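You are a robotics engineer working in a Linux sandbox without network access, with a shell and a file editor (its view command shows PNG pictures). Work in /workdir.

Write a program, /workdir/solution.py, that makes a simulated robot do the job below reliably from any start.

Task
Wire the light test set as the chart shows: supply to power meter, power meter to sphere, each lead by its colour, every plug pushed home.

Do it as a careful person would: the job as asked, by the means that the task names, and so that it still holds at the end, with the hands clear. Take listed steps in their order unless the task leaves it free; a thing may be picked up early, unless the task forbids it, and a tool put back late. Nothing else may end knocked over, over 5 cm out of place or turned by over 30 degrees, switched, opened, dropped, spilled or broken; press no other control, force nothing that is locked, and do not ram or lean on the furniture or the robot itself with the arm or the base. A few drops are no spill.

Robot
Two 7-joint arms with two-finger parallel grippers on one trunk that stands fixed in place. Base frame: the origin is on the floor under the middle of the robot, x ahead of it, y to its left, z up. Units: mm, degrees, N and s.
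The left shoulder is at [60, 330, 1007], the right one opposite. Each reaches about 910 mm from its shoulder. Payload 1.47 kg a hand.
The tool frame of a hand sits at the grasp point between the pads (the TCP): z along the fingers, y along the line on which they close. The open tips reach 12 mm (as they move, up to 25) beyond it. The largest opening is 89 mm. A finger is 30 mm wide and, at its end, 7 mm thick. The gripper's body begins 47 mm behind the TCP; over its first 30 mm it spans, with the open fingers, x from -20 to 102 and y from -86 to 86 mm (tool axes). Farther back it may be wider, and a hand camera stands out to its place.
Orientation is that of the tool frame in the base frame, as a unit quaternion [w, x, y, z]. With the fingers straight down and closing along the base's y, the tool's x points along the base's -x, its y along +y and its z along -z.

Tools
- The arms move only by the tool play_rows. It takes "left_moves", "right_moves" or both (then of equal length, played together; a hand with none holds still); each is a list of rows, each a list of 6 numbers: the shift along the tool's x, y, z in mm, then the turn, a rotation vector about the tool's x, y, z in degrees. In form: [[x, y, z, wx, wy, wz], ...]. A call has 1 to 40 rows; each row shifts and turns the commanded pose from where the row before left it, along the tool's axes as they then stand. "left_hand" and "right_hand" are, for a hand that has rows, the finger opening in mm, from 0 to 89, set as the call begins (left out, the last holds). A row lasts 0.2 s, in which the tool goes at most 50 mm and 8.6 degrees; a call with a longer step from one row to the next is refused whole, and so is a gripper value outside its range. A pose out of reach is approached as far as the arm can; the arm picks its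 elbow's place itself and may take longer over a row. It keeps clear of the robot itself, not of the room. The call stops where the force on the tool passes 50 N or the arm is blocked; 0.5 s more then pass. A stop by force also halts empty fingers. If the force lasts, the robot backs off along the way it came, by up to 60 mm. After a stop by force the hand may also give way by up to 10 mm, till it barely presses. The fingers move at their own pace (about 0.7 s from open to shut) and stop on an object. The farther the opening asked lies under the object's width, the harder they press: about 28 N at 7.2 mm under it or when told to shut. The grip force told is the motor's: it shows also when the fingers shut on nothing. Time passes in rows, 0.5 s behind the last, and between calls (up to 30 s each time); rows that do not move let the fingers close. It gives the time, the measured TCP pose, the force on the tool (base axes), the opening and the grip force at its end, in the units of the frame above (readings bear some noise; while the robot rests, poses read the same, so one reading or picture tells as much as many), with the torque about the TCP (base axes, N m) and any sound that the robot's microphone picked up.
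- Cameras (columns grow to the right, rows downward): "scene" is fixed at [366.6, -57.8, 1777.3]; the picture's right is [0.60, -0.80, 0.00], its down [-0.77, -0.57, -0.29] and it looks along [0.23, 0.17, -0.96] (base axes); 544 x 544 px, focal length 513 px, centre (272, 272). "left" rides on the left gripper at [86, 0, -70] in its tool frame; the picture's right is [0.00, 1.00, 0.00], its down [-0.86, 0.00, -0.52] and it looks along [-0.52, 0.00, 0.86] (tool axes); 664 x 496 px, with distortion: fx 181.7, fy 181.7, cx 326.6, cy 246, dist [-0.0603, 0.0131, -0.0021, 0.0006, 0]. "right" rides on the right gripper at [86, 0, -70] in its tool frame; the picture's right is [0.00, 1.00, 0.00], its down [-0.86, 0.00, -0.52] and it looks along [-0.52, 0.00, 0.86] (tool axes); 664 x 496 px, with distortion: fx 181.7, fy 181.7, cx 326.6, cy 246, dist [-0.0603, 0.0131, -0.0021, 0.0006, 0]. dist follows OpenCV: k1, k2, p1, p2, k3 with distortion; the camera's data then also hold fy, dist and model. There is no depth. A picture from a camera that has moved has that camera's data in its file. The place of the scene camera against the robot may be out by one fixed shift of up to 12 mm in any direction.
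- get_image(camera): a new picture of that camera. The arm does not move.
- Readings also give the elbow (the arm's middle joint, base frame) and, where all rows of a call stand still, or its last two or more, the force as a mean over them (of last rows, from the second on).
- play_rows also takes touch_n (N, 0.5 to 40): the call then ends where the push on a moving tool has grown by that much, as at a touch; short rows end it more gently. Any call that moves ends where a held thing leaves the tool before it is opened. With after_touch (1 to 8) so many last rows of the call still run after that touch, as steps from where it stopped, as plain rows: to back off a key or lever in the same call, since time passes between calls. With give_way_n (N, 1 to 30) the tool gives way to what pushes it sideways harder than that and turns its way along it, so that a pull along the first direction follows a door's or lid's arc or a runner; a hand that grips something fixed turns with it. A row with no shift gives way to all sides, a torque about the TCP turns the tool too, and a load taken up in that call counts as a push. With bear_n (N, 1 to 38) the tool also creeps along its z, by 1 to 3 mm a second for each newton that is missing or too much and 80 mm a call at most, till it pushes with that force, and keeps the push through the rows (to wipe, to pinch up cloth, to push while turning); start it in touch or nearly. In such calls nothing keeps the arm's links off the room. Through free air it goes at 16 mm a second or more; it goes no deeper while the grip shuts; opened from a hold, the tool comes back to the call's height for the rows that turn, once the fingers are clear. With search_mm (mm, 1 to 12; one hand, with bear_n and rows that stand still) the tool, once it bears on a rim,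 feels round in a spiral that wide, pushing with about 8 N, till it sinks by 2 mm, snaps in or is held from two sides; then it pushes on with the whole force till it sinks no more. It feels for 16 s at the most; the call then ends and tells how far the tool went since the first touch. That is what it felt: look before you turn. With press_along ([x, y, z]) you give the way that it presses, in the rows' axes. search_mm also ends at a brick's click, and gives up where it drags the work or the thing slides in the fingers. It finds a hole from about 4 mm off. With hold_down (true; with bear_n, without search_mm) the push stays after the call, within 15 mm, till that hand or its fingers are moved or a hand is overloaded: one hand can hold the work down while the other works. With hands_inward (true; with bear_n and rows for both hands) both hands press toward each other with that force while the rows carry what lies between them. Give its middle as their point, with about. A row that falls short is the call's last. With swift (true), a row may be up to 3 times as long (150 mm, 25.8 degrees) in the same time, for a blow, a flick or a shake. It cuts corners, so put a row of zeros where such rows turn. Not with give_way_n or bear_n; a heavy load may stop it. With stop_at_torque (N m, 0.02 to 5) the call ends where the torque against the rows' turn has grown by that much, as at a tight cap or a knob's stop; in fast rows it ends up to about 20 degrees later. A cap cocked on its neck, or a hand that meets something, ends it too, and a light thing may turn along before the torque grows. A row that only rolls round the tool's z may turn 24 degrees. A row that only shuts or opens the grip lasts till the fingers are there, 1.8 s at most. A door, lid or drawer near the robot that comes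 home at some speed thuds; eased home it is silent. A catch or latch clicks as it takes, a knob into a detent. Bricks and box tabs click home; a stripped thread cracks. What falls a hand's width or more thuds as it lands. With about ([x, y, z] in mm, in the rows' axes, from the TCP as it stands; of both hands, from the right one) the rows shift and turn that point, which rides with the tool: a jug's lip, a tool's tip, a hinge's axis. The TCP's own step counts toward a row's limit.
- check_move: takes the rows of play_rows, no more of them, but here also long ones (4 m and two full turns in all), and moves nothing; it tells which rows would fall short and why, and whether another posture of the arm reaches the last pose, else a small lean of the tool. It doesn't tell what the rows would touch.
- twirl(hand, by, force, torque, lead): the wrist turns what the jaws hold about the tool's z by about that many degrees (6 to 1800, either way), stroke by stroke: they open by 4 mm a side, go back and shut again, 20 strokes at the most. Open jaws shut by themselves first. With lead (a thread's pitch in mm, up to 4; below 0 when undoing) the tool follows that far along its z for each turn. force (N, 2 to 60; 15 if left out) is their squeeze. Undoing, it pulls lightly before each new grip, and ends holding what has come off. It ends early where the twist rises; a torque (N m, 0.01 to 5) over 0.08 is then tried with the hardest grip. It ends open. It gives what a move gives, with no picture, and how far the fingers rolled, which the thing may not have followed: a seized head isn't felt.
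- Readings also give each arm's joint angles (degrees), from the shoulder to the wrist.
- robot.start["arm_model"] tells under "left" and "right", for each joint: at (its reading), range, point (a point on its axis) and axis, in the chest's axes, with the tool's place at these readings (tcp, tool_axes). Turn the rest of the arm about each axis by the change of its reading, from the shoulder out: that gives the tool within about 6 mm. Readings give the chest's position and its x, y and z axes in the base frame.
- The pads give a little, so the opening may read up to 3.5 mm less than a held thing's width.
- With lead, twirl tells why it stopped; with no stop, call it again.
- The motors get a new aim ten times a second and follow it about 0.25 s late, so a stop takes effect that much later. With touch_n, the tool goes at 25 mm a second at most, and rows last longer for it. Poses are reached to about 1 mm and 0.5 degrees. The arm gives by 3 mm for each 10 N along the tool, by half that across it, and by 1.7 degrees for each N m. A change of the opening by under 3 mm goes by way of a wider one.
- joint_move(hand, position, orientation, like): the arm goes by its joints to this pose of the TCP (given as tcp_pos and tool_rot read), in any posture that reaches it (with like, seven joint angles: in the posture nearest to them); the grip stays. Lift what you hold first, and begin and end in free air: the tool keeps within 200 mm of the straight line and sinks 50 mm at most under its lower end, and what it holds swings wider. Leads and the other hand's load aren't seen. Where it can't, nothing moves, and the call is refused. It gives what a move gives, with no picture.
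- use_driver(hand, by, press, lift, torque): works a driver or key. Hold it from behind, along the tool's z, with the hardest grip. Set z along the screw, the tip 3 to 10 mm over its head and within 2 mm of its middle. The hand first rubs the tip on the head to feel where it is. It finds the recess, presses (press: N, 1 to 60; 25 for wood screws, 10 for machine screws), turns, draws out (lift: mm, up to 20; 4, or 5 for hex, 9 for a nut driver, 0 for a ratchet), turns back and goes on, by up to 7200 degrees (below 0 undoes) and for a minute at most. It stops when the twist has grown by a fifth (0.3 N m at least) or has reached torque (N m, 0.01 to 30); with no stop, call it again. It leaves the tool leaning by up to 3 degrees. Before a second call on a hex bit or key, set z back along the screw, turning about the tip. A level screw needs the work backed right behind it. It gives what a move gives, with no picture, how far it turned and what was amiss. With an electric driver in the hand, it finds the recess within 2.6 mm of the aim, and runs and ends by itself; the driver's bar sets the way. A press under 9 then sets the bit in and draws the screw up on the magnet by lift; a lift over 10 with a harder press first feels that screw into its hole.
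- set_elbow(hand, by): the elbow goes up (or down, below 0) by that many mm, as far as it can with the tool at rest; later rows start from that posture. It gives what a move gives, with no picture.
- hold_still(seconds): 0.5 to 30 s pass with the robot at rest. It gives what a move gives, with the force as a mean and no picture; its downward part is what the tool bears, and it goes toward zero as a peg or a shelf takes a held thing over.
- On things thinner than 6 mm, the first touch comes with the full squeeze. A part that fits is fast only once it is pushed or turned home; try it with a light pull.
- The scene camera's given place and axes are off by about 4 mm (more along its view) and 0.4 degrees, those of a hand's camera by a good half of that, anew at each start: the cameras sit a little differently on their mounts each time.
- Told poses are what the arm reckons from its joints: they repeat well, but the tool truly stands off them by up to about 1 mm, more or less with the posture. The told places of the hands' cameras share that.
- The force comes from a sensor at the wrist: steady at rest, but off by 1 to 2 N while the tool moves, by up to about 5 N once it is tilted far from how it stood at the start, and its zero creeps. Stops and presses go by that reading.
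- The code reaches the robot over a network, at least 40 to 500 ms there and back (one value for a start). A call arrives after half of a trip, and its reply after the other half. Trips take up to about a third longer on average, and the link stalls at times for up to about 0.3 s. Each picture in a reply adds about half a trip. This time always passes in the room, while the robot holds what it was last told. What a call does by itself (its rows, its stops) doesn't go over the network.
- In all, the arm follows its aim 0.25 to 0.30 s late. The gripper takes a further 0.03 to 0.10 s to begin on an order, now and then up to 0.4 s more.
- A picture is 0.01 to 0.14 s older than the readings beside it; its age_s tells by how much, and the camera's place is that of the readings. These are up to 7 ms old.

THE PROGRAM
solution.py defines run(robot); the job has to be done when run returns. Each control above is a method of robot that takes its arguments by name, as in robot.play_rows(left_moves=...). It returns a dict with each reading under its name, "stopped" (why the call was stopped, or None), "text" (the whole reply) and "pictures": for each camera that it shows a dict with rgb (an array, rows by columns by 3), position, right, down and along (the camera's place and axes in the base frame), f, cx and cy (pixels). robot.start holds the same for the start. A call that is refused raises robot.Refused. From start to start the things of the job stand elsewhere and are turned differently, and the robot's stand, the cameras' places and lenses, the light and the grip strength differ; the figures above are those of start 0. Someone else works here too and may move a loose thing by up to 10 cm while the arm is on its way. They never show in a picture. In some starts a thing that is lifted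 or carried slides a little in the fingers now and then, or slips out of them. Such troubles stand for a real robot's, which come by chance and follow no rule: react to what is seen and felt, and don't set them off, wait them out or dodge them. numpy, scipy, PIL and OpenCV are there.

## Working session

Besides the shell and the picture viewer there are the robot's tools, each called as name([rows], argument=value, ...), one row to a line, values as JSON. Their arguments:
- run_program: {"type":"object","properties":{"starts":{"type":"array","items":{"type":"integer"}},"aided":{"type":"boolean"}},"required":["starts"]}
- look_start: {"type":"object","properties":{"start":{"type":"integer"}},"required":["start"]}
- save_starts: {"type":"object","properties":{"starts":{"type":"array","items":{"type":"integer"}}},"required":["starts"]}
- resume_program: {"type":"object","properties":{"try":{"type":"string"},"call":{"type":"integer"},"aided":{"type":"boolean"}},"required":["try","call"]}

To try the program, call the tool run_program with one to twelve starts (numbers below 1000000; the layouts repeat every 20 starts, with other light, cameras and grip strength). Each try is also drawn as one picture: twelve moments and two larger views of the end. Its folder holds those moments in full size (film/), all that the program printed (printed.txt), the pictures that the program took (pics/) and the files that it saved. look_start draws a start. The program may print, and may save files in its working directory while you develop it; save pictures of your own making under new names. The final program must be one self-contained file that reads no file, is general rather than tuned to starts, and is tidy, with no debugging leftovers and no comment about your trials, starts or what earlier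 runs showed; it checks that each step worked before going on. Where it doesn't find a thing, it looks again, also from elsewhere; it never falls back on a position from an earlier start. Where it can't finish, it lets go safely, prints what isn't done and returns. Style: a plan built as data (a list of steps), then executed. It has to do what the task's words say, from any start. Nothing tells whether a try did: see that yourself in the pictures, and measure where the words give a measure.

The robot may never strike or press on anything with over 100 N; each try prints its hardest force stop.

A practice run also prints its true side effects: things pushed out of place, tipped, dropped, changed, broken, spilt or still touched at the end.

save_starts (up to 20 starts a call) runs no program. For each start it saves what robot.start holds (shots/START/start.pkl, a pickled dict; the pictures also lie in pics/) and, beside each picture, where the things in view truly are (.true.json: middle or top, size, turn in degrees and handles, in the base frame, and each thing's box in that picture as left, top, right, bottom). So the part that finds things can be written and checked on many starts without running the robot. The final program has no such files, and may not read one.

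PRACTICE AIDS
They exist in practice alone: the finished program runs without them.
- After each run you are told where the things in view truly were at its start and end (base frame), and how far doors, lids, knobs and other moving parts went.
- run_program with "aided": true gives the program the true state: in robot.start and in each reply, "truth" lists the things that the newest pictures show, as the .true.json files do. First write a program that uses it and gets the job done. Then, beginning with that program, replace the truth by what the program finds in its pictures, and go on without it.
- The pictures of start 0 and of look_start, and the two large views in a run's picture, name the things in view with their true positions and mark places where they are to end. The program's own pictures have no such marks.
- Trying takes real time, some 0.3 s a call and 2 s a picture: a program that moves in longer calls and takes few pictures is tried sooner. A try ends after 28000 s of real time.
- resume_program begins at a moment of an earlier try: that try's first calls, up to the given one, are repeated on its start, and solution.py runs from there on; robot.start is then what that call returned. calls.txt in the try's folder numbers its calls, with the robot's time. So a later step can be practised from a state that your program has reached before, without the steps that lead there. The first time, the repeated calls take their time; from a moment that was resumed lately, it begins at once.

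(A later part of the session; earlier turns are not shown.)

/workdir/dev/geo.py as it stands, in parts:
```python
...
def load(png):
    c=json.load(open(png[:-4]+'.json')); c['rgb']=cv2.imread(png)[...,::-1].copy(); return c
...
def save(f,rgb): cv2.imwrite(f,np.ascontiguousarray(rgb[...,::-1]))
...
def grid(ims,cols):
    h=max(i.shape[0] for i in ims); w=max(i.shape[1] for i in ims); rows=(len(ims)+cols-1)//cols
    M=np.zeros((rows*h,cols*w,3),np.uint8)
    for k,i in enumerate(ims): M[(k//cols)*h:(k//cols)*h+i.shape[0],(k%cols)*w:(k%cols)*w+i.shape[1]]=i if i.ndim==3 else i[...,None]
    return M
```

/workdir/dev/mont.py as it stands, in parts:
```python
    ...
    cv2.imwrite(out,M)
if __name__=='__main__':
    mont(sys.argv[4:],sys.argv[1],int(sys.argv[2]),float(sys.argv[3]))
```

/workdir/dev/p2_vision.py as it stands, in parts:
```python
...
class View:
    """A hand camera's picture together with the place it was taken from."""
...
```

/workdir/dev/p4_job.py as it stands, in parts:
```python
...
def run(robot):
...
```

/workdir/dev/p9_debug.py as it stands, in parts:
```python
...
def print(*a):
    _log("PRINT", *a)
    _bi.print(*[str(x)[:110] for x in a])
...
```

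```bash
cd /workdir; tail -1 runs/007_start4/log.txt; head -165 runs/007_start4/log.txt | cut -c1-230
```

```text
[ 468.4] real seconds 339
[   2.6]     #1 play_rows l 6 {} p [400.3 400.1 999.6] ytr [-0.  -0.   0.1] F [0.1 0.4 0. ] w 88.8 J7 -159.2 
[   7.0]     #2 joint_move l 0 {} p [ 400.2  399.9 1000.5] ytr [ 0.1  0.1 -0.2] F [-0.2  0.3  0. ] w 88.8 J7 -155.4 
[   8.0]     #3 play_rows l 2 {} p [ 400.1  399.8 1000.3] ytr [ 0.1 -0.1  0.3] F [-0.2  0.3  0. ] w 88.8 J7 -155.3 
[  10.6]     #4 play_rows l 3 {'left_hand': 0.0} p [400.2 399.7 999. ] ytr [ 0.1 -0.1  0.3] F [-0.2  0.5 -0.2] w 0.0 J7 -155.2 
[  11.6]     #5 play_rows l 2 {} p [400.1 399.7 999. ] ytr [ 0.1 -0.  -0.2] F [-0.1  0.1  0.2] w 0.0 J7 -155.4 
[  11.6]     picture {'camera': 'left'} 6
[  11.6] < find_fingertips [-0.6  0.8 -0.4]
[  12.7]     #7 play_rows l 2 {} p [400.1 399.8 999. ] ytr [ 0.1 -0.  -0.2] F [0.2 0.4 0. ] w 0.0 J7 -155.4 
[  15.5]     #8 play_rows r 7 {} p [ 400.4 -399.2 1000.3] ytr [-0.  -0.1  0.1] F [-0.4 -0.1  0. ] w 88.8 J7 -162.5 
[  20.1]     #9 joint_move r 0 {} p [ 400.6 -399.5 1000.2] ytr [-0.1 -0.   0. ] F [-0.6  0.1  0.1] w 88.8 J7 -155.3 
[  21.8]     #10 play_rows r 2 {} p [ 399.7 -400.6  999.7] ytr [-0.1 -0.1 -0. ] F [-0.6  0.1 -0.2] w 88.8 J7 -155.4 
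[  23.6]     #11 play_rows r 3 {'right_hand': 0.0} p [ 399.7 -400.6  999.7] ytr [-0.1 -0.1 -0. ] F [-0.7  0.1 -0.4] w 0.0 J7 -155.4 
[  24.6]     #12 play_rows r 2 {} p [ 399.7 -400.6  999.7] ytr [-0.1 -0.1 -0. ] F [-0.6  0.  -0.4] w 0.0 J7 -155.4 
[  24.6]     picture {'camera': 'right'} 13
[  24.6] < find_fingertips [-0.3 -0.  -0.2]
[  25.7]     #14 play_rows r 2 {} p [ 399.7 -400.6  999.7] ytr [-0.1 -0.1 -0. ] F [-0.6 -0.2 -0.4] w 0.0 J7 -155.4 
[  26.5]     #15 play_rows l 1 {} p [ 399.8  400.1 1000.3] ytr [-0.  -0.1  0.3] F [0.  0.1 0. ] w 0.0 J7 -155.3 
[  27.5]     #16 play_rows l 2 {} p [ 399.8  400.1 1000.3] ytr [-0.  -0.1  0.3] F [-0.1  0.2 -0.4] w 0.0 J7 -155.3 
[  30.5]     #17 play_rows r 8 {'right_hand': 89.0} p [ 468.9 -150.7  950.7] ytr [ 0.5 30.   0.1] F [-1.7  1.4 -1.4] w 88.8 J7 -111.5 
[  30.5]     picture {'camera': 'right'} 18
[  32.6]     #19 play_rows r 7 {} p [ 398.6 -399.5 1000.7] ytr [-0.1  0.2 -0.1] F [-0.8  0.1 -0.1] w 88.8 J7 -155.1 
[  34.4]     #20 play_rows r 2 {} p [ 399.6 -399.8  999.1] ytr [-0.2 -0.1  0.2] F [-0.5  0.2 -0.2] w 88.8 J7 -155.2 
[  36.6]     #21 play_rows l 8 {'left_hand': 89.0} p [468.8 149.3 951.5] ytr [-0.1 29.8 -0.2] F [ 0.6  0.1 -0.2] w 88.8 J7 -111.5 
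[  36.6]     picture {'camera': 'left'} 22
[  36.6] < find_panel Panel(first=array([717.6, 259.4, 776.2]), yaw=np.float64(0.008635046852256079))
[  36.6] > locate [red, [supply L, meter IN L]]
[  40.6]     #23 play_rows l 6 {'left_hand': 26.0} p [657.9 176.3 898.1] ytr [-0.2  5.   0. ] F [0.4 0.2 0.3] w 25.5 J7 -175.2 
[  40.6]     picture {'camera': 'left'} 24
[  40.6] < locate [[<red [644.6 334.4 744.7] 7 m0.03 err(-0.4,-0.2,-2.3,0.3)>, ], [<red [656.7 235.2 744.7] 8 m0.03 err(-0.4,-0.4,-2.3,0.5)>, ]]
[  40.6] > firm_grasp [<red [644.6 334.4 744.7] 7 m0.03 err(-0.4,-0.2,-2.3,0.3)>, , supply L]
[  40.6] < firm_grasp G(o26 t10 a-5 c1.2 r0)
[  40.6] > sight [<red [644.6 334.4 744.7] 7 m0.03 err(-0.4,-0.2,-2.3,0.3)>, G(o26 t10 a-5 c1.2 r0)]
[  43.2]     #26 play_rows l 7 {'left_hand': 26.0} p [646.  335.  825.4] ytr [ 7.1 10.   0.1] F [ 0.3  0.3 -0.2] w 25.5 J7 -175.3 
[  43.2]     picture {'camera': 'left'} 27
[  43.2] < sight [<red [644.5 334.9 744.7] 7 m0.03 err(-0.5,0.4,-2.3,-0.4)>, ]
[  43.2] > take [<red [644.5 334.9 744.7] 7 m0.03 err(-0.5,0.4,-2.3,-0.4)>, G(o26 t10 a-5 c1.2 r0)]
[  44.9]     #28 play_rows l 3 {'left_hand': 26.0} p [635.3 333.8 788. ] ytr [ 7.  10.1 -0.2] F [ 0.4  0.1 -0.6] w 25.5 J7 -175.9 
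[  48.7]     #29 play_rows l 21 {'touch_n': 3.0} p [636.9 333.8 766.9] ytr [ 7.  10.  -0.2] F [0.  0.1 0.1] w 25.5 J7 -176.4 stopped in row 16 (left hand): the force on the tool changed by as muc
[  49.8]     #30 play_rows l 2 {} p [635.7 333.5 768. ] ytr [ 6.4 10.1 -0.2] F [0.5 0.2 0.1] w 25.5 J7 -176.5 
[  51.2]     #31 play_rows l 3 {'left_hand': 0.0} p [635.7 333.6 768. ] ytr [ 6.4 10.  -0.2] F [ 0.3  0.1 -0.1] w 13.5 J7 -176.5 
[  51.2] > carry [<red [644.5 334.9 744.7] 7 m0.03 err(-0.5,0.3,-2.3,0.6)>, <red [635.6 259.4 778.2] 0 m0.00>]
[  54.0]     #32 play_rows l 11 {} p [626.8 259.4 800. ] ytr [ 0.1 10.1  0.3] F [ 0.3  0.3 -0.6] w 13.5 J7 -174.9 
[  54.0] > line_up [red, supply L]
[  55.0]     #33 play_rows l 2 {} p [626.7 259.4 800. ] ytr [-0.4 10.2 -0.2] F [ 0.6  0.3 -0.4] w 13.5 J7 -176.1 
[  55.0]     picture {'camera': 'left'} 34
[  55.0]     INHAND true-nominal [ 0.5 -0.3  0.4] yaw -1.0
[  55.0] < find_hole [717.6 259.6 776.2]
[  55.0] < line_up Pose(position=array([676.9, 259.6, 799.6]), yaw=np.float64(0.008635046852256079), tilt=10.0)
[  56.5]     #35 play_rows l 4 {} p [667.8 259.9 798.5] ytr [ 0.  10.1  0.3] F [ 0.1  0.1 -0.5] w 13.5 J7 -175.2 
[  57.5]     #36 play_rows l 2 {} p [668.4 259.6 800.2] ytr [ 0.2  9.8 -0.2] F [ 0.2  0.3 -0.5] w 13.5 J7 -175.8 
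[  58.5]     #37 play_rows l 2 {} p [667.4 259.6 799.6] ytr [ 0.2  9.8 -0.2] F [ 0.3  0.6 -0.1] w 13.5 J7 -175.8 
[  60.6]     #38 play_rows l 21 {'touch_n': 3.0} p [675.1 259.4 799.7] ytr [ 0.2 10.1 -0.2] F [-0.5  0.7  0.1] w 13.5 J7 -175.8 stopped in row 8 (left hand): the force on the tool changed by as much
[  60.6] > push_home [supply L]
[  65.1]     #39 play_rows l 5 {'bear_n': 18.0, 'search_mm': 5.0} p [690.5 259.8 801.7] ytr [-0.1  7.7  0.4] F [-0.2  0.5 -0.5] w 13.5 J7 -176.3 stopped in row 5 (left hand): it sank and bears again, or is held from the left tool 
[  66.5]     #40 play_rows l 4 {'give_way_n': 1.5} p [690.5 259.8 801.7] ytr [-0.1  7.7  0.4] F [-0.7  0.  -0.5] w 13.5 J7 -176.3 
[  67.9]     #41 play_rows l 4 {} p [690.4 259.8 801.6] ytr [-0.1  7.9  0.4] F [ 5.1  0.1 -2.2] w 13.5 J7 -175.3 
[  69.3]     #42 play_rows l 4 {'give_way_n': 1.5} p [690.4 259.8 801.6] ytr [-0.1  7.9  0.4] F [ 5.   0.4 -2.2] w 13.5 J7 -175.2 
[  71.1]     #43 play_rows l 3 {'left_hand': 26.0} p [690.4 259.8 801.6] ytr [-0.1  8.   0.4] F [ 0.1 -0.1  0.1] w 25.5 J7 -175.3 
[  71.1] > withdraw []
[  73.1]     #44 play_rows l 7 {} p [655.7 260.2 899.5] ytr [-0.1  7.8  0.2] F [ 0.3  0.  -0.1] w 25.5 J7 -175.4 
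[  73.1] > locate [red, [meter IN L]]
[  74.2]     #45 play_rows l 2 {'left_hand': 26.0} p [657.5 282.5 899.5] ytr [0.7 4.8 0.5] F [-0.1  0.6 -0.1] w 25.5 J7 -175.2 
[  74.2]     picture {'camera': 'left'} 46
[  74.2] < locate [[<red [656.3 234.5 746.7] 10 m0.02 err(-0.7,0.1,-0.3,-0.3)>, ]]
[  74.2] > firm_grasp [<red [656.3 234.5 746.7] 10 m0.02 err(-0.7,0.1,-0.3,-0.3)>, , meter IN L]
[  74.2] < firm_grasp G(o21 t10 a-5 c1.2 r0)
[  74.2] > sight [<red [656.3 234.5 746.7] 10 m0.02 err(-0.7,0.1,-0.3,-0.3)>, G(o21 t10 a-5 c1.2 r0)]
[  76.4]     #48 play_rows l 5 {'left_hand': 21.0} p [657.  236.1 828.2] ytr [ 8.8 10.  -0.7] F [ 0.2  0.2 -0.3] w 20.8 J7 -170.3 
[  76.4]     picture {'camera': 'left'} 49
[  76.4] < sight [<red [655.4 233.8 746.7] 9 m0.03 err(-1.7,-0.4,-0.3,-0.6)>, ]
[  76.4] > take [<red [655.4 233.8 746.7] 9 m0.03 err(-1.7,-0.4,-0.3,-0.6)>, G(o21 t10 a-5 c1.2 r0)]
[  78.0]     #50 play_rows l 3 {'left_hand': 21.0} p [647.1 231.9 791.1] ytr [ 9.3 10.  -0.1] F [ 0.3  0.6 -0.2] w 20.8 J7 -170.2 
[  79.0]     #51 play_rows l 2 {'left_hand': 21.0} p [647.1 233.2 789.9] ytr [ 9.8 10.  -0.1] F [ 0.3  0.5 -0.2] w 20.8 J7 -169.9 
[  83.3]     #52 play_rows l 21 {'touch_n': 3.0} p [646.2 232.4 767.1] ytr [ 9.8 10.  -0.1] F [ 0.3 -0.1  0.3] w 20.8 J7 -170.8 stopped in row 18 (left hand): the force on the tool changed by as muc
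[  84.3]     #53 play_rows l 2 {} p [646.3 232.5 768.3] ytr [ 9.3 10.  -0.1] F [ 0.4  0.3 -0.1] w 20.8 J7 -171.3 
[  85.7]     #54 play_rows l 3 {'left_hand': 0.0} p [646.3 232.5 768.2] ytr [ 9.3 10.  -0.1] F [0.6 0.  0.1] w 14.0 J7 -171.3 
[  85.7] > carry [<red [655.4 233.8 746.7] 9 m0.03 err(-1.7,-0.4,-0.3,0.4)>, <red [635.7  94.4 778.4] 0 m0.00>]
[  89.1]     #55 play_rows l 14 {} p [626.3  94.5 799.7] ytr [0.  9.8 0.2] F [0.4 0.  0.2] w 14.0 J7 -163.3 
[  89.1] > line_up [red, meter IN L]
[  90.0]     #56 play_rows l 2 {} p [627.5  94.1 799.6] ytr [ 0.1 10.4 -0.1] F [ 0.2  0.4 -0.1] w 14.0 J7 -163.5 
[  90.0]     picture {'camera': 'left'} 57
[  90.0]     INHAND true-nominal [ 2.7 -0.1  0.8] yaw 0.0
[  90.0] < find_hole [717.7  95.  776.2]
[  90.0] < line_up Pose(position=array([676.9,  95. , 799.8]), yaw=np.float64(0.008635046852256079), tilt=10.0)
[  91.6]     #58 play_rows l 4 {} p [668.2  95.3 799.5] ytr [0.  9.8 0.2] F [ 0.2  0.5 -0.2] w 14.0 J7 -165.4 
[  92.6]     #59 play_rows l 2 {} p [668.1  94.6 800.5] ytr [ 0.1  9.9 -0.2] F [-0.1  0.1 -0.4] w 14.0 J7 -165.7 
[  93.5]     #60 play_rows l 2 {} p [667.7  95.6 799.2] ytr [ 0.1  9.9 -0.2] F [-0.3  0.  -0.3] w 14.0 J7 -165.8 
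[  95.5]     #61 play_rows l 21 {'touch_n': 3.0} p [673.   95.3 799.7] ytr [ 0.1 10.  -0.2] F [0.  0.5 0.3] w 14.0 J7 -166.0 stopped in row 7 (left hand): the force on the tool changed by as much
[  95.5] > push_home [meter IN L]
[  98.7]     #62 play_rows l 5 {'bear_n': 18.0, 'search_mm': 5.0} p [688.8  95.1 801.3] ytr [-0.2  7.7  0.9] F [-0.5 -0.3 -1.4] w 14.0 J7 -166.3 stopped in row 5 (left hand): it sank and bears again, or is held from the left tool 
[ 100.1]     #63 play_rows l 4 {'give_way_n': 1.5} p [688.8  95.1 801.3] ytr [-0.2  7.6  0.8] F [ 0.1 -0.1 -1.4] w 14.0 J7 -166.2 
[ 101.5]     #64 play_rows l 4 {} p [688.8  95.1 801.2] ytr [-0.2  7.8  0.9] F [ 5.9 -0.6 -4.2] w 14.0 J7 -166.3 
[ 102.9]     #65 play_rows l 4 {'give_way_n': 1.5} p [688.7  95.1 801.2] ytr [-0.2  7.8  0.9] F [ 6.1 -0.7 -4.1] w 14.0 J7 -166.2 
[ 104.7]     #66 play_rows l 3 {'left_hand': 21.0} p [688.8  95.1 801.2] ytr [-0.2  7.7  0.9] F [0.  0.2 0.1] w 20.8 J7 -166.2 
[ 104.7] > withdraw []
[ 106.7]     #67 play_rows l 7 {} p [655.2  94.7 901. ] ytr [-0.1  7.6  0. ] F [ 0.2  0.2 -0.2] w 20.8 J7 -164.4 
[ 107.7]     #68 play_rows l 2 {} p [658.2  95.3 898.9] ytr [-0.1  7.6  0. ] F [0.2 0.2 0.1] w 20.8 J7 -164.6 
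[ 107.7] > locate [black, [supply N, meter IN N]]
[ 108.7]     #69 play_rows l 2 {'left_hand': 26.0} p [656.9 119.3 900.2] ytr [-0.2  5.2  0. ] F [ 0.2  0.1 -0.1] w 25.5 J7 -167.6 
[ 108.7]     picture {'camera': 'left'} 70
[ 110.5]     #71 play_rows l 4 {'left_hand': 26.0} p [547.5 118.9 899.5] ytr [ 0.2  4.9 -0.2] F [ 0.   0.3 -0.1] w 25.5 J7 -159.6 
[ 110.5]     picture {'camera': 'left'} 72
[ 110.5] < locate [[<black [629.   14.7 746.9] 18 m0.08 err(1.0,0.4,-0.1,-1.3)>, ], [<black [596.2 108.8 746.9] 15 m0.15 err(0.2,0.7,-0.1,-3.7)>, ]]
[ 110.5] > firm_grasp [<black [629.   14.7 746.9] 18 m0.08 err(1.0,0.4,-0.1,-1.3)>, , meter IN N]
[ 110.5] < firm_grasp G(o26 t10 a-5 c1.2 r0)
[ 110.5] > sight [<black [629.   14.7 746.9] 18 m0.08 err(1.0,0.4,-0.1,-1.3)>, G(o26 t10 a-5 c1.2 r0)]
[ 113.1]     #74 play_rows l 7 {'left_hand': 26.0} p [630.6  15.5 828.2] ytr [17.8 10.   0.3] F [ 0.7  0.2 -0.1] w 25.5 J7 -138.6 
[ 113.1]     picture {'camera': 'left'} 75
[ 113.1] < sight [<black [627.1  13.4 746.9] 18 m0.07 err(-1.2,-0.2,-0.1,-1.0)>, ]
[ 113.1] > take [<black [627.1  13.4 746.9] 18 m0.07 err(-1.2,-0.2,-0.1,-1.0)>, G(o26 t10 a-5 c1.2 r0)]
[ 114.8]     #76 play_rows l 3 {'left_hand': 26.0} p [618.3  11.1 790.2] ytr [17.8 10.  -0.2] F [ 0.4 -0.1 -0.1] w 25.5 J7 -138.7 
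[ 119.1]     #77 play_rows l 21 {'touch_n': 3.0} p [619.2  10.9 767.2] ytr [17.8 10.  -0.2] F [0.5 0.1 0.1] w 25.5 J7 -138.3 stopped in row 18 (left hand): the force on the tool changed by as muc
[ 120.1]     #78 play_rows l 2 {} p [619.5  10.8 768.2] ytr [18.2 10.  -0.2] F [ 0.4  0.1 -0.2] w 25.5 J7 -137.8 
[ 121.0]     #79 play_rows l 2 {} p [618.4  10.7 768.2] ytr [18.3 10.2  0.3] F [ 0.3 -0.1 -0.2] w 25.5 J7 -137.4 
[ 122.6]     #80 play_rows l 3 {'left_hand': 0.0} p [618.4  10.7 768.1] ytr [18.3 10.2  0.3] F [0.4 0.1 0.1] w 13.5 J7 -137.4 
[ 122.6] > carry [<black [627.1  13.4 746.9] 18 m0.07 err(-0.9,0.7,-0.1,0.0)>, <black [635.7  39.4 778.5] 0 m0.00>]
[ 125.2]     #81 play_rows l 10 {} p [626.8  39.6 800.4] ytr [-0. 10.  0.] F [ 0.4  0.4 -0.4] w 13.5 J7 -159.2 
[ 125.2] > line_up [black, meter IN N]
[ 126.2]     #82 play_rows l 2 {} p [626.9  39.6 800.4] ytr [-0. 10.  0.] F [ 0.5  0.3 -0.1] w 13.5 J7 -159.2 
[ 126.2]     picture {'camera': 'left'} 83
[ 126.2]     INHAND true-nominal [ 1.3 -0.6  0. ] yaw 0.0
[ 126.2] < find_hole [717.7  40.  776.3]
[ 126.2] < line_up Pose(position=array([676.9,  40. , 799.9]), yaw=np.float64(0.008635046852256079), tilt=10.0)
[ 127.7]     #84 play_rows l 4 {} p [668.3  39.7 798.8] ytr [-0. 10.  0.] F [0.3 0.3 0.2] w 13.5 J7 -161.1 
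[ 128.7]     #85 play_rows l 2 {} p [667.1  39.7 799.9] ytr [-0. 10.  0.] F [-0.1  0.2 -0.4] w 13.5 J7 -161.0 
[ 129.7]     #86 play_rows l 2 {} p [668.2  39.7 800. ] ytr [-0. 10.  0.] F [ 0.3  0.1 -0.3] w 13.5 J7 -161.1 
[ 132.0]     #87 play_rows l 21 {'touch_n': 3.0} p [677.3  40.  800. ] ytr [-0. 10.  0.] F [ 1.1  0.1 -1. ] w 13.5 J7 -161.5 stopped in row 9 (left hand): the force on the tool changed by as much
[ 132.0] > push_home [meter IN N]
[ 135.3]     #88 play_rows l 5 {'bear_n': 18.0, 'search_mm': 5.0} p [689.6  39.7 802.1] ytr [0.4 6.9 0.8] F [-0.7  0.2 -1.1] w 13.5 J7 -161.3 stopped in row 5 (left hand): it sank and bears again, or is held from the left tool wen
[ 136.7]     #89 play_rows l 4 {'give_way_n': 1.5} p [689.6  39.7 802.1] ytr [0.4 6.9 0.8] F [-0.4  0.  -0.6] w 13.5 J7 -161.3 
[ 138.1]     #90 play_rows l 4 {} p [689.5  39.7 801.9] ytr [0.4 7.1 0.8] F [ 5.6 -0.7 -2.4] w 13.5 J7 -161.3 
[ 139.4]     #91 play_rows l 4 {'give_way_n': 1.5} p [689.5  39.7 801.9] ytr [0.4 7.1 0.8] F [ 5.5 -0.7 -2.4] w 13.5 J7 -161.3 
[ 141.2]     #92 play_rows l 3 {'left_hand': 26.0} p [689.5  39.7 802. ] ytr [0.4 7.1 0.8] F [ 0.1 -0.1 -0.2] w 25.5 J7 -161.3 
[ 141.2] > withdraw []
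[ 143.2]     #93 play_rows l 7 {} p [655.4  40.  900.1] ytr [ 0.3  7.  -0. ] F [-0.2  0.2 -0.3] w 25.5 J7 -160.8 
[ 143.2] > locate [black, [supply N]]
[ 144.2]     #94 play_rows l 2 {'left_hand': 26.0} p [657.8  61.4 899.3] ytr [0.2 5.  0.2] F [-0.2  0.3  0. ] w 25.5 J7 -162.5 
[ 144.2]     picture {'camera': 'left'} 95
[ 146.2]     #96 play_rows l 4 {'left_hand': 26.0} p [547.7  61.7 900. ] ytr [-0.2  5.  -0.3] F [ 0.3  0.3 -0.1] w 25.5 J7 -156.0 
[ 146.2]     picture {'camera': 'left'} 97
[ 149.2]     #98 play_rows l 10 {} p [ 399.2  398.9 1001. ] ytr [0.2 0.2 0.1] F [-0.3  0.3 -0.4] w 25.5 J7 -164.3 
[ 150.2]     #99 play_rows l 2 {} p [ 400.7  400.  1001.2] ytr [-0.2 -0.3  0.1] F [-0.2 -0.2 -0.3] w 25.5 J7 -164.3 
[ 153.2]     #100 play_rows r 11 {'right_hand': 26.0} p [ 656.9 -137.5  899.7] ytr [-0.   4.9 -0.1] F [-0.9 -0.1 -0.4] w 25.5 J7 -137.4 
[ 153.2]     picture {'camera': 'right'} 101
[ 153.2] < locate [[<black [596.5 105.7 747. ] 18 m0.05 err(-1.0,-4.4,-0.0,3.9)>, ]]
[ 153.2] > firm_grasp [<black [596.5 105.7 747. ] 18 m0.05 err(-1.0,-4.4,-0.0,3.9)>, , supply N]
[ 156.3]     #102 play_rows r 10 {} p [ 400.3 -400.7  999.5] ytr [0.  0.2 0.3] F [-0.8 -0.1  0. ] w 25.5 J7 -156.5 
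[ 157.3]     #103 play_rows r 2 {} p [ 400.5 -400.2  999.5] ytr [ 0.  -0.3 -0.3] F [-0.2  0.   0.1] w 25.5 J7 -156.2 
[ 157.3] < firm_grasp G(o21 t10 a-5 c1.2 r0)
[ 157.3] > sight [<black [596.5 105.7 747. ] 18 m0.05 err(-1.0,-4.4,-0.0,3.9)>, G(o21 t10 a-5 c1.2 r0)]
[ 160.5]     #105 play_rows l 13 {'left_hand': 21.0} p [598.4 107.2 828.2] ytr [18.1  9.8 -0.2] F [ 0.6 -0.2 -0.3] w 20.8 J7 -153.6 
[ 160.5]     picture {'camera': 'left'} 106
[ 160.5] < sight [<black [590.8 108.6 747. ] 13 m0.19 err(-5.6,-0.4,-0.0,-0.8)>, ]
[ 160.5] > take [<black [590.8 108.6 747. ] 13 m0.19 err(-5.6,-0.4,-0.0,-0.8)>, G(o21 t10 a-5 c1.2 r0)]
[ 162.4]     #107 play_rows l 4 {'left_hand': 21.0} p [582.1 106.8 791.2] ytr [13.   9.9  0.1] F [ 0.3  0.1 -0.3] w 20.8 J7 -159.5 
[ 166.1]     #108 play_rows l 22 {'touch_n': 3.0} p [582.7 106.3 772.7] ytr [13.  10.1  0.2] F [1.3 0.1 1.1] w 20.8 J7 -159.6 stopped in row 16 (left hand): the force on the tool changed by as muc
[ 166.1] PRINT black lead: the fingers did not come down on the bench; trying again
[ 166.1] > withdraw []
[ 168.3]     #109 play_rows l 8 {} p [582.4 106.9 899.4] ytr [13.  10.1  0.1] F [ 0.2  0.  -0.3] w 20.8 J7 -153.7 
[ 168.3] > locate [black, [supply N]]
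[ 169.5]     #110 play_rows l 3 {'left_hand': 26.0} p [657.8 105.4 900.2] ytr [ 0.4  4.9 -0.2] F [-0.1  0.1 -0.1] w 25.5 J7 -172.6 
[ 169.5]     picture {'camera': 'left'} 111
[ 171.3]     #112 play_rows l 4 {'left_hand': 26.0} p [547.4 106.5 899.5] ytr [-0.2  5.   0. ] F [-0.1 -0.1 -0.4] w 25.5 J7 -165.0 
[ 171.3]     picture {'camera': 'left'} 113
[ 175.0]     #114 play_rows l 9 {} p [ 400.5  400.3 1000.4] ytr [-0.2  0.1  0. ] F [ 0.   0.2 -0.1] w 25.5 J7 -164.4 
```

View /workdir/runs/007_start4/film.png

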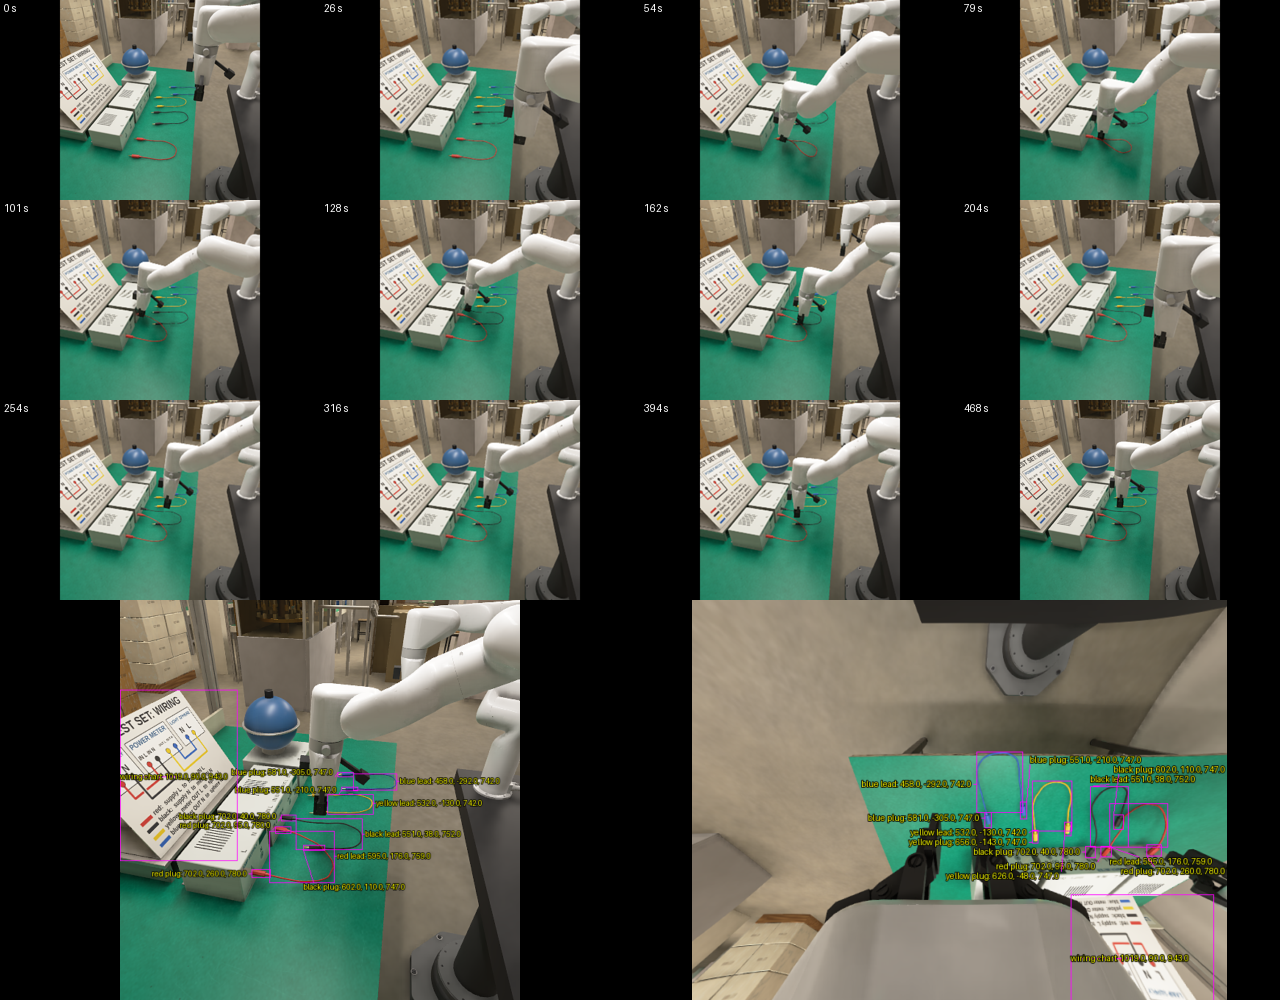

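```bash
cd /workdir/dev; cat > dv.py <<'E'
import pickle, glob, sys
from geo import save, grid
exec(open('/workdir/dev/p1_head.py').read()+open('/workdir/dev/p2_vision.py').read()+open('/workdir/dev/p3_arms.py').read()+open('/workdir/dev/p4_job.py').read())
np.set_printoptions(precision=1,suppress=True,linewidth=200)
def data(run):
    f=glob.glob(f'/workdir/runs/{run}*/data.pkl')[0] if not run.endswith('.pkl') else run
    D=pickle.load(open(f,'rb'))
    return D
def view(d):
    d=dict(d); d['rgb']=cv2.imdecode(d['png'],1); return View(d)
def label(im,t):
    im=np.ascontiguousarray(im.astype(np.uint8)); cv2.putText(im,str(t),(3,13),0,0.45,(255,255,0),1); return im
if __name__=='__main__':
    D={d['n']:d for d in data(sys.argv[1])}
    if len(sys.argv)==2:
        print([(n,d['tag']) for n,d in D.items()])
    else:
        ims=[label(cv2.resize(view(D[int(n)]).rgb[20:340,107:547],None,fx=1.0,fy=1.0),n+' '+D[int(n)]['tag']) for n in sys.argv[2:]]
        save('/workdir/dev/m1.png',grid(ims,3))
E
python dv.py 007_start4 70 72 95 101 106 111
```

```text
(no output)
```

View /workdir/dev/m1.png

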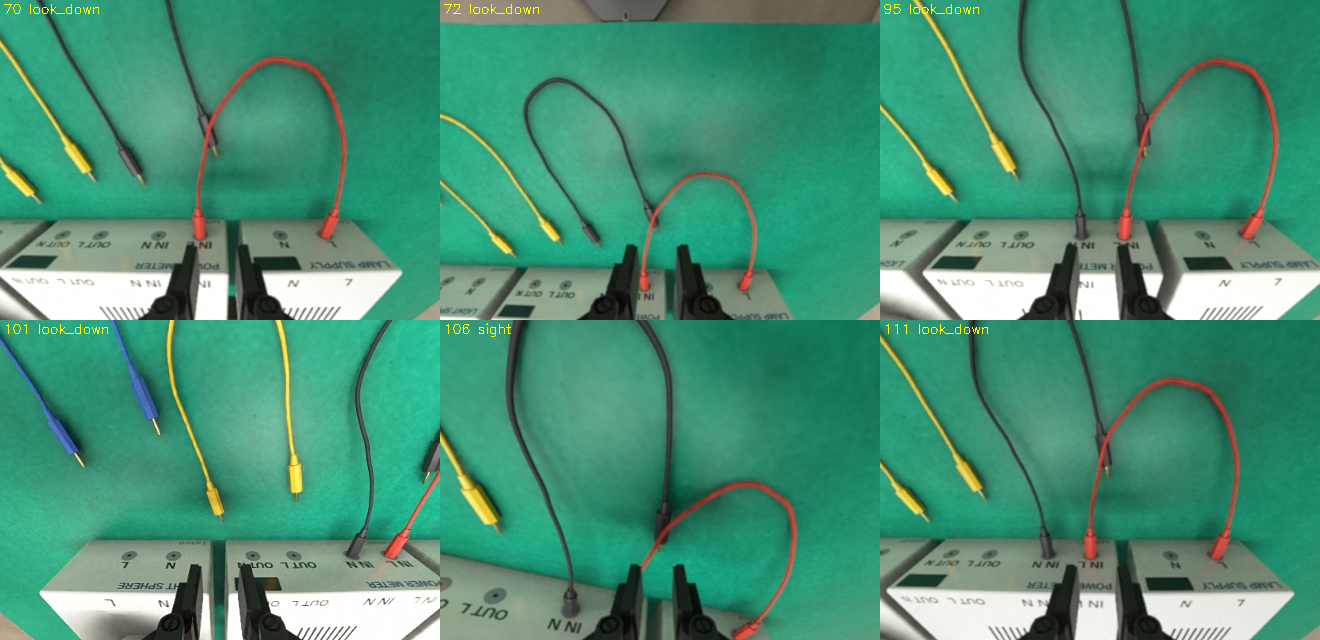

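```bash
cd /workdir/dev; cat > t_f.py <<'E'
from dv import *
D=data('007_start4'); ims=[]
for d in D:
    if d['tag']=='line_up':
        v=view(d); ims.append(cv2.resize(v.rgb[215:345,277:377],None,fx=3.3,fy=3.3,interpolation=cv2.INTER_CUBIC).clip(0,255))
for d in D[:1]:
    v=view(d); ims.append(cv2.resize(v.rgb[215:345,277:377],None,fx=3.3,fy=3.3,interpolation=cv2.INTER_CUBIC).clip(0,255))
save('m1.png',grid([(255*(i/255)**0.8).astype(np.uint8) for i in ims],4))
E
python t_f.py
```

```text
(no output)
```

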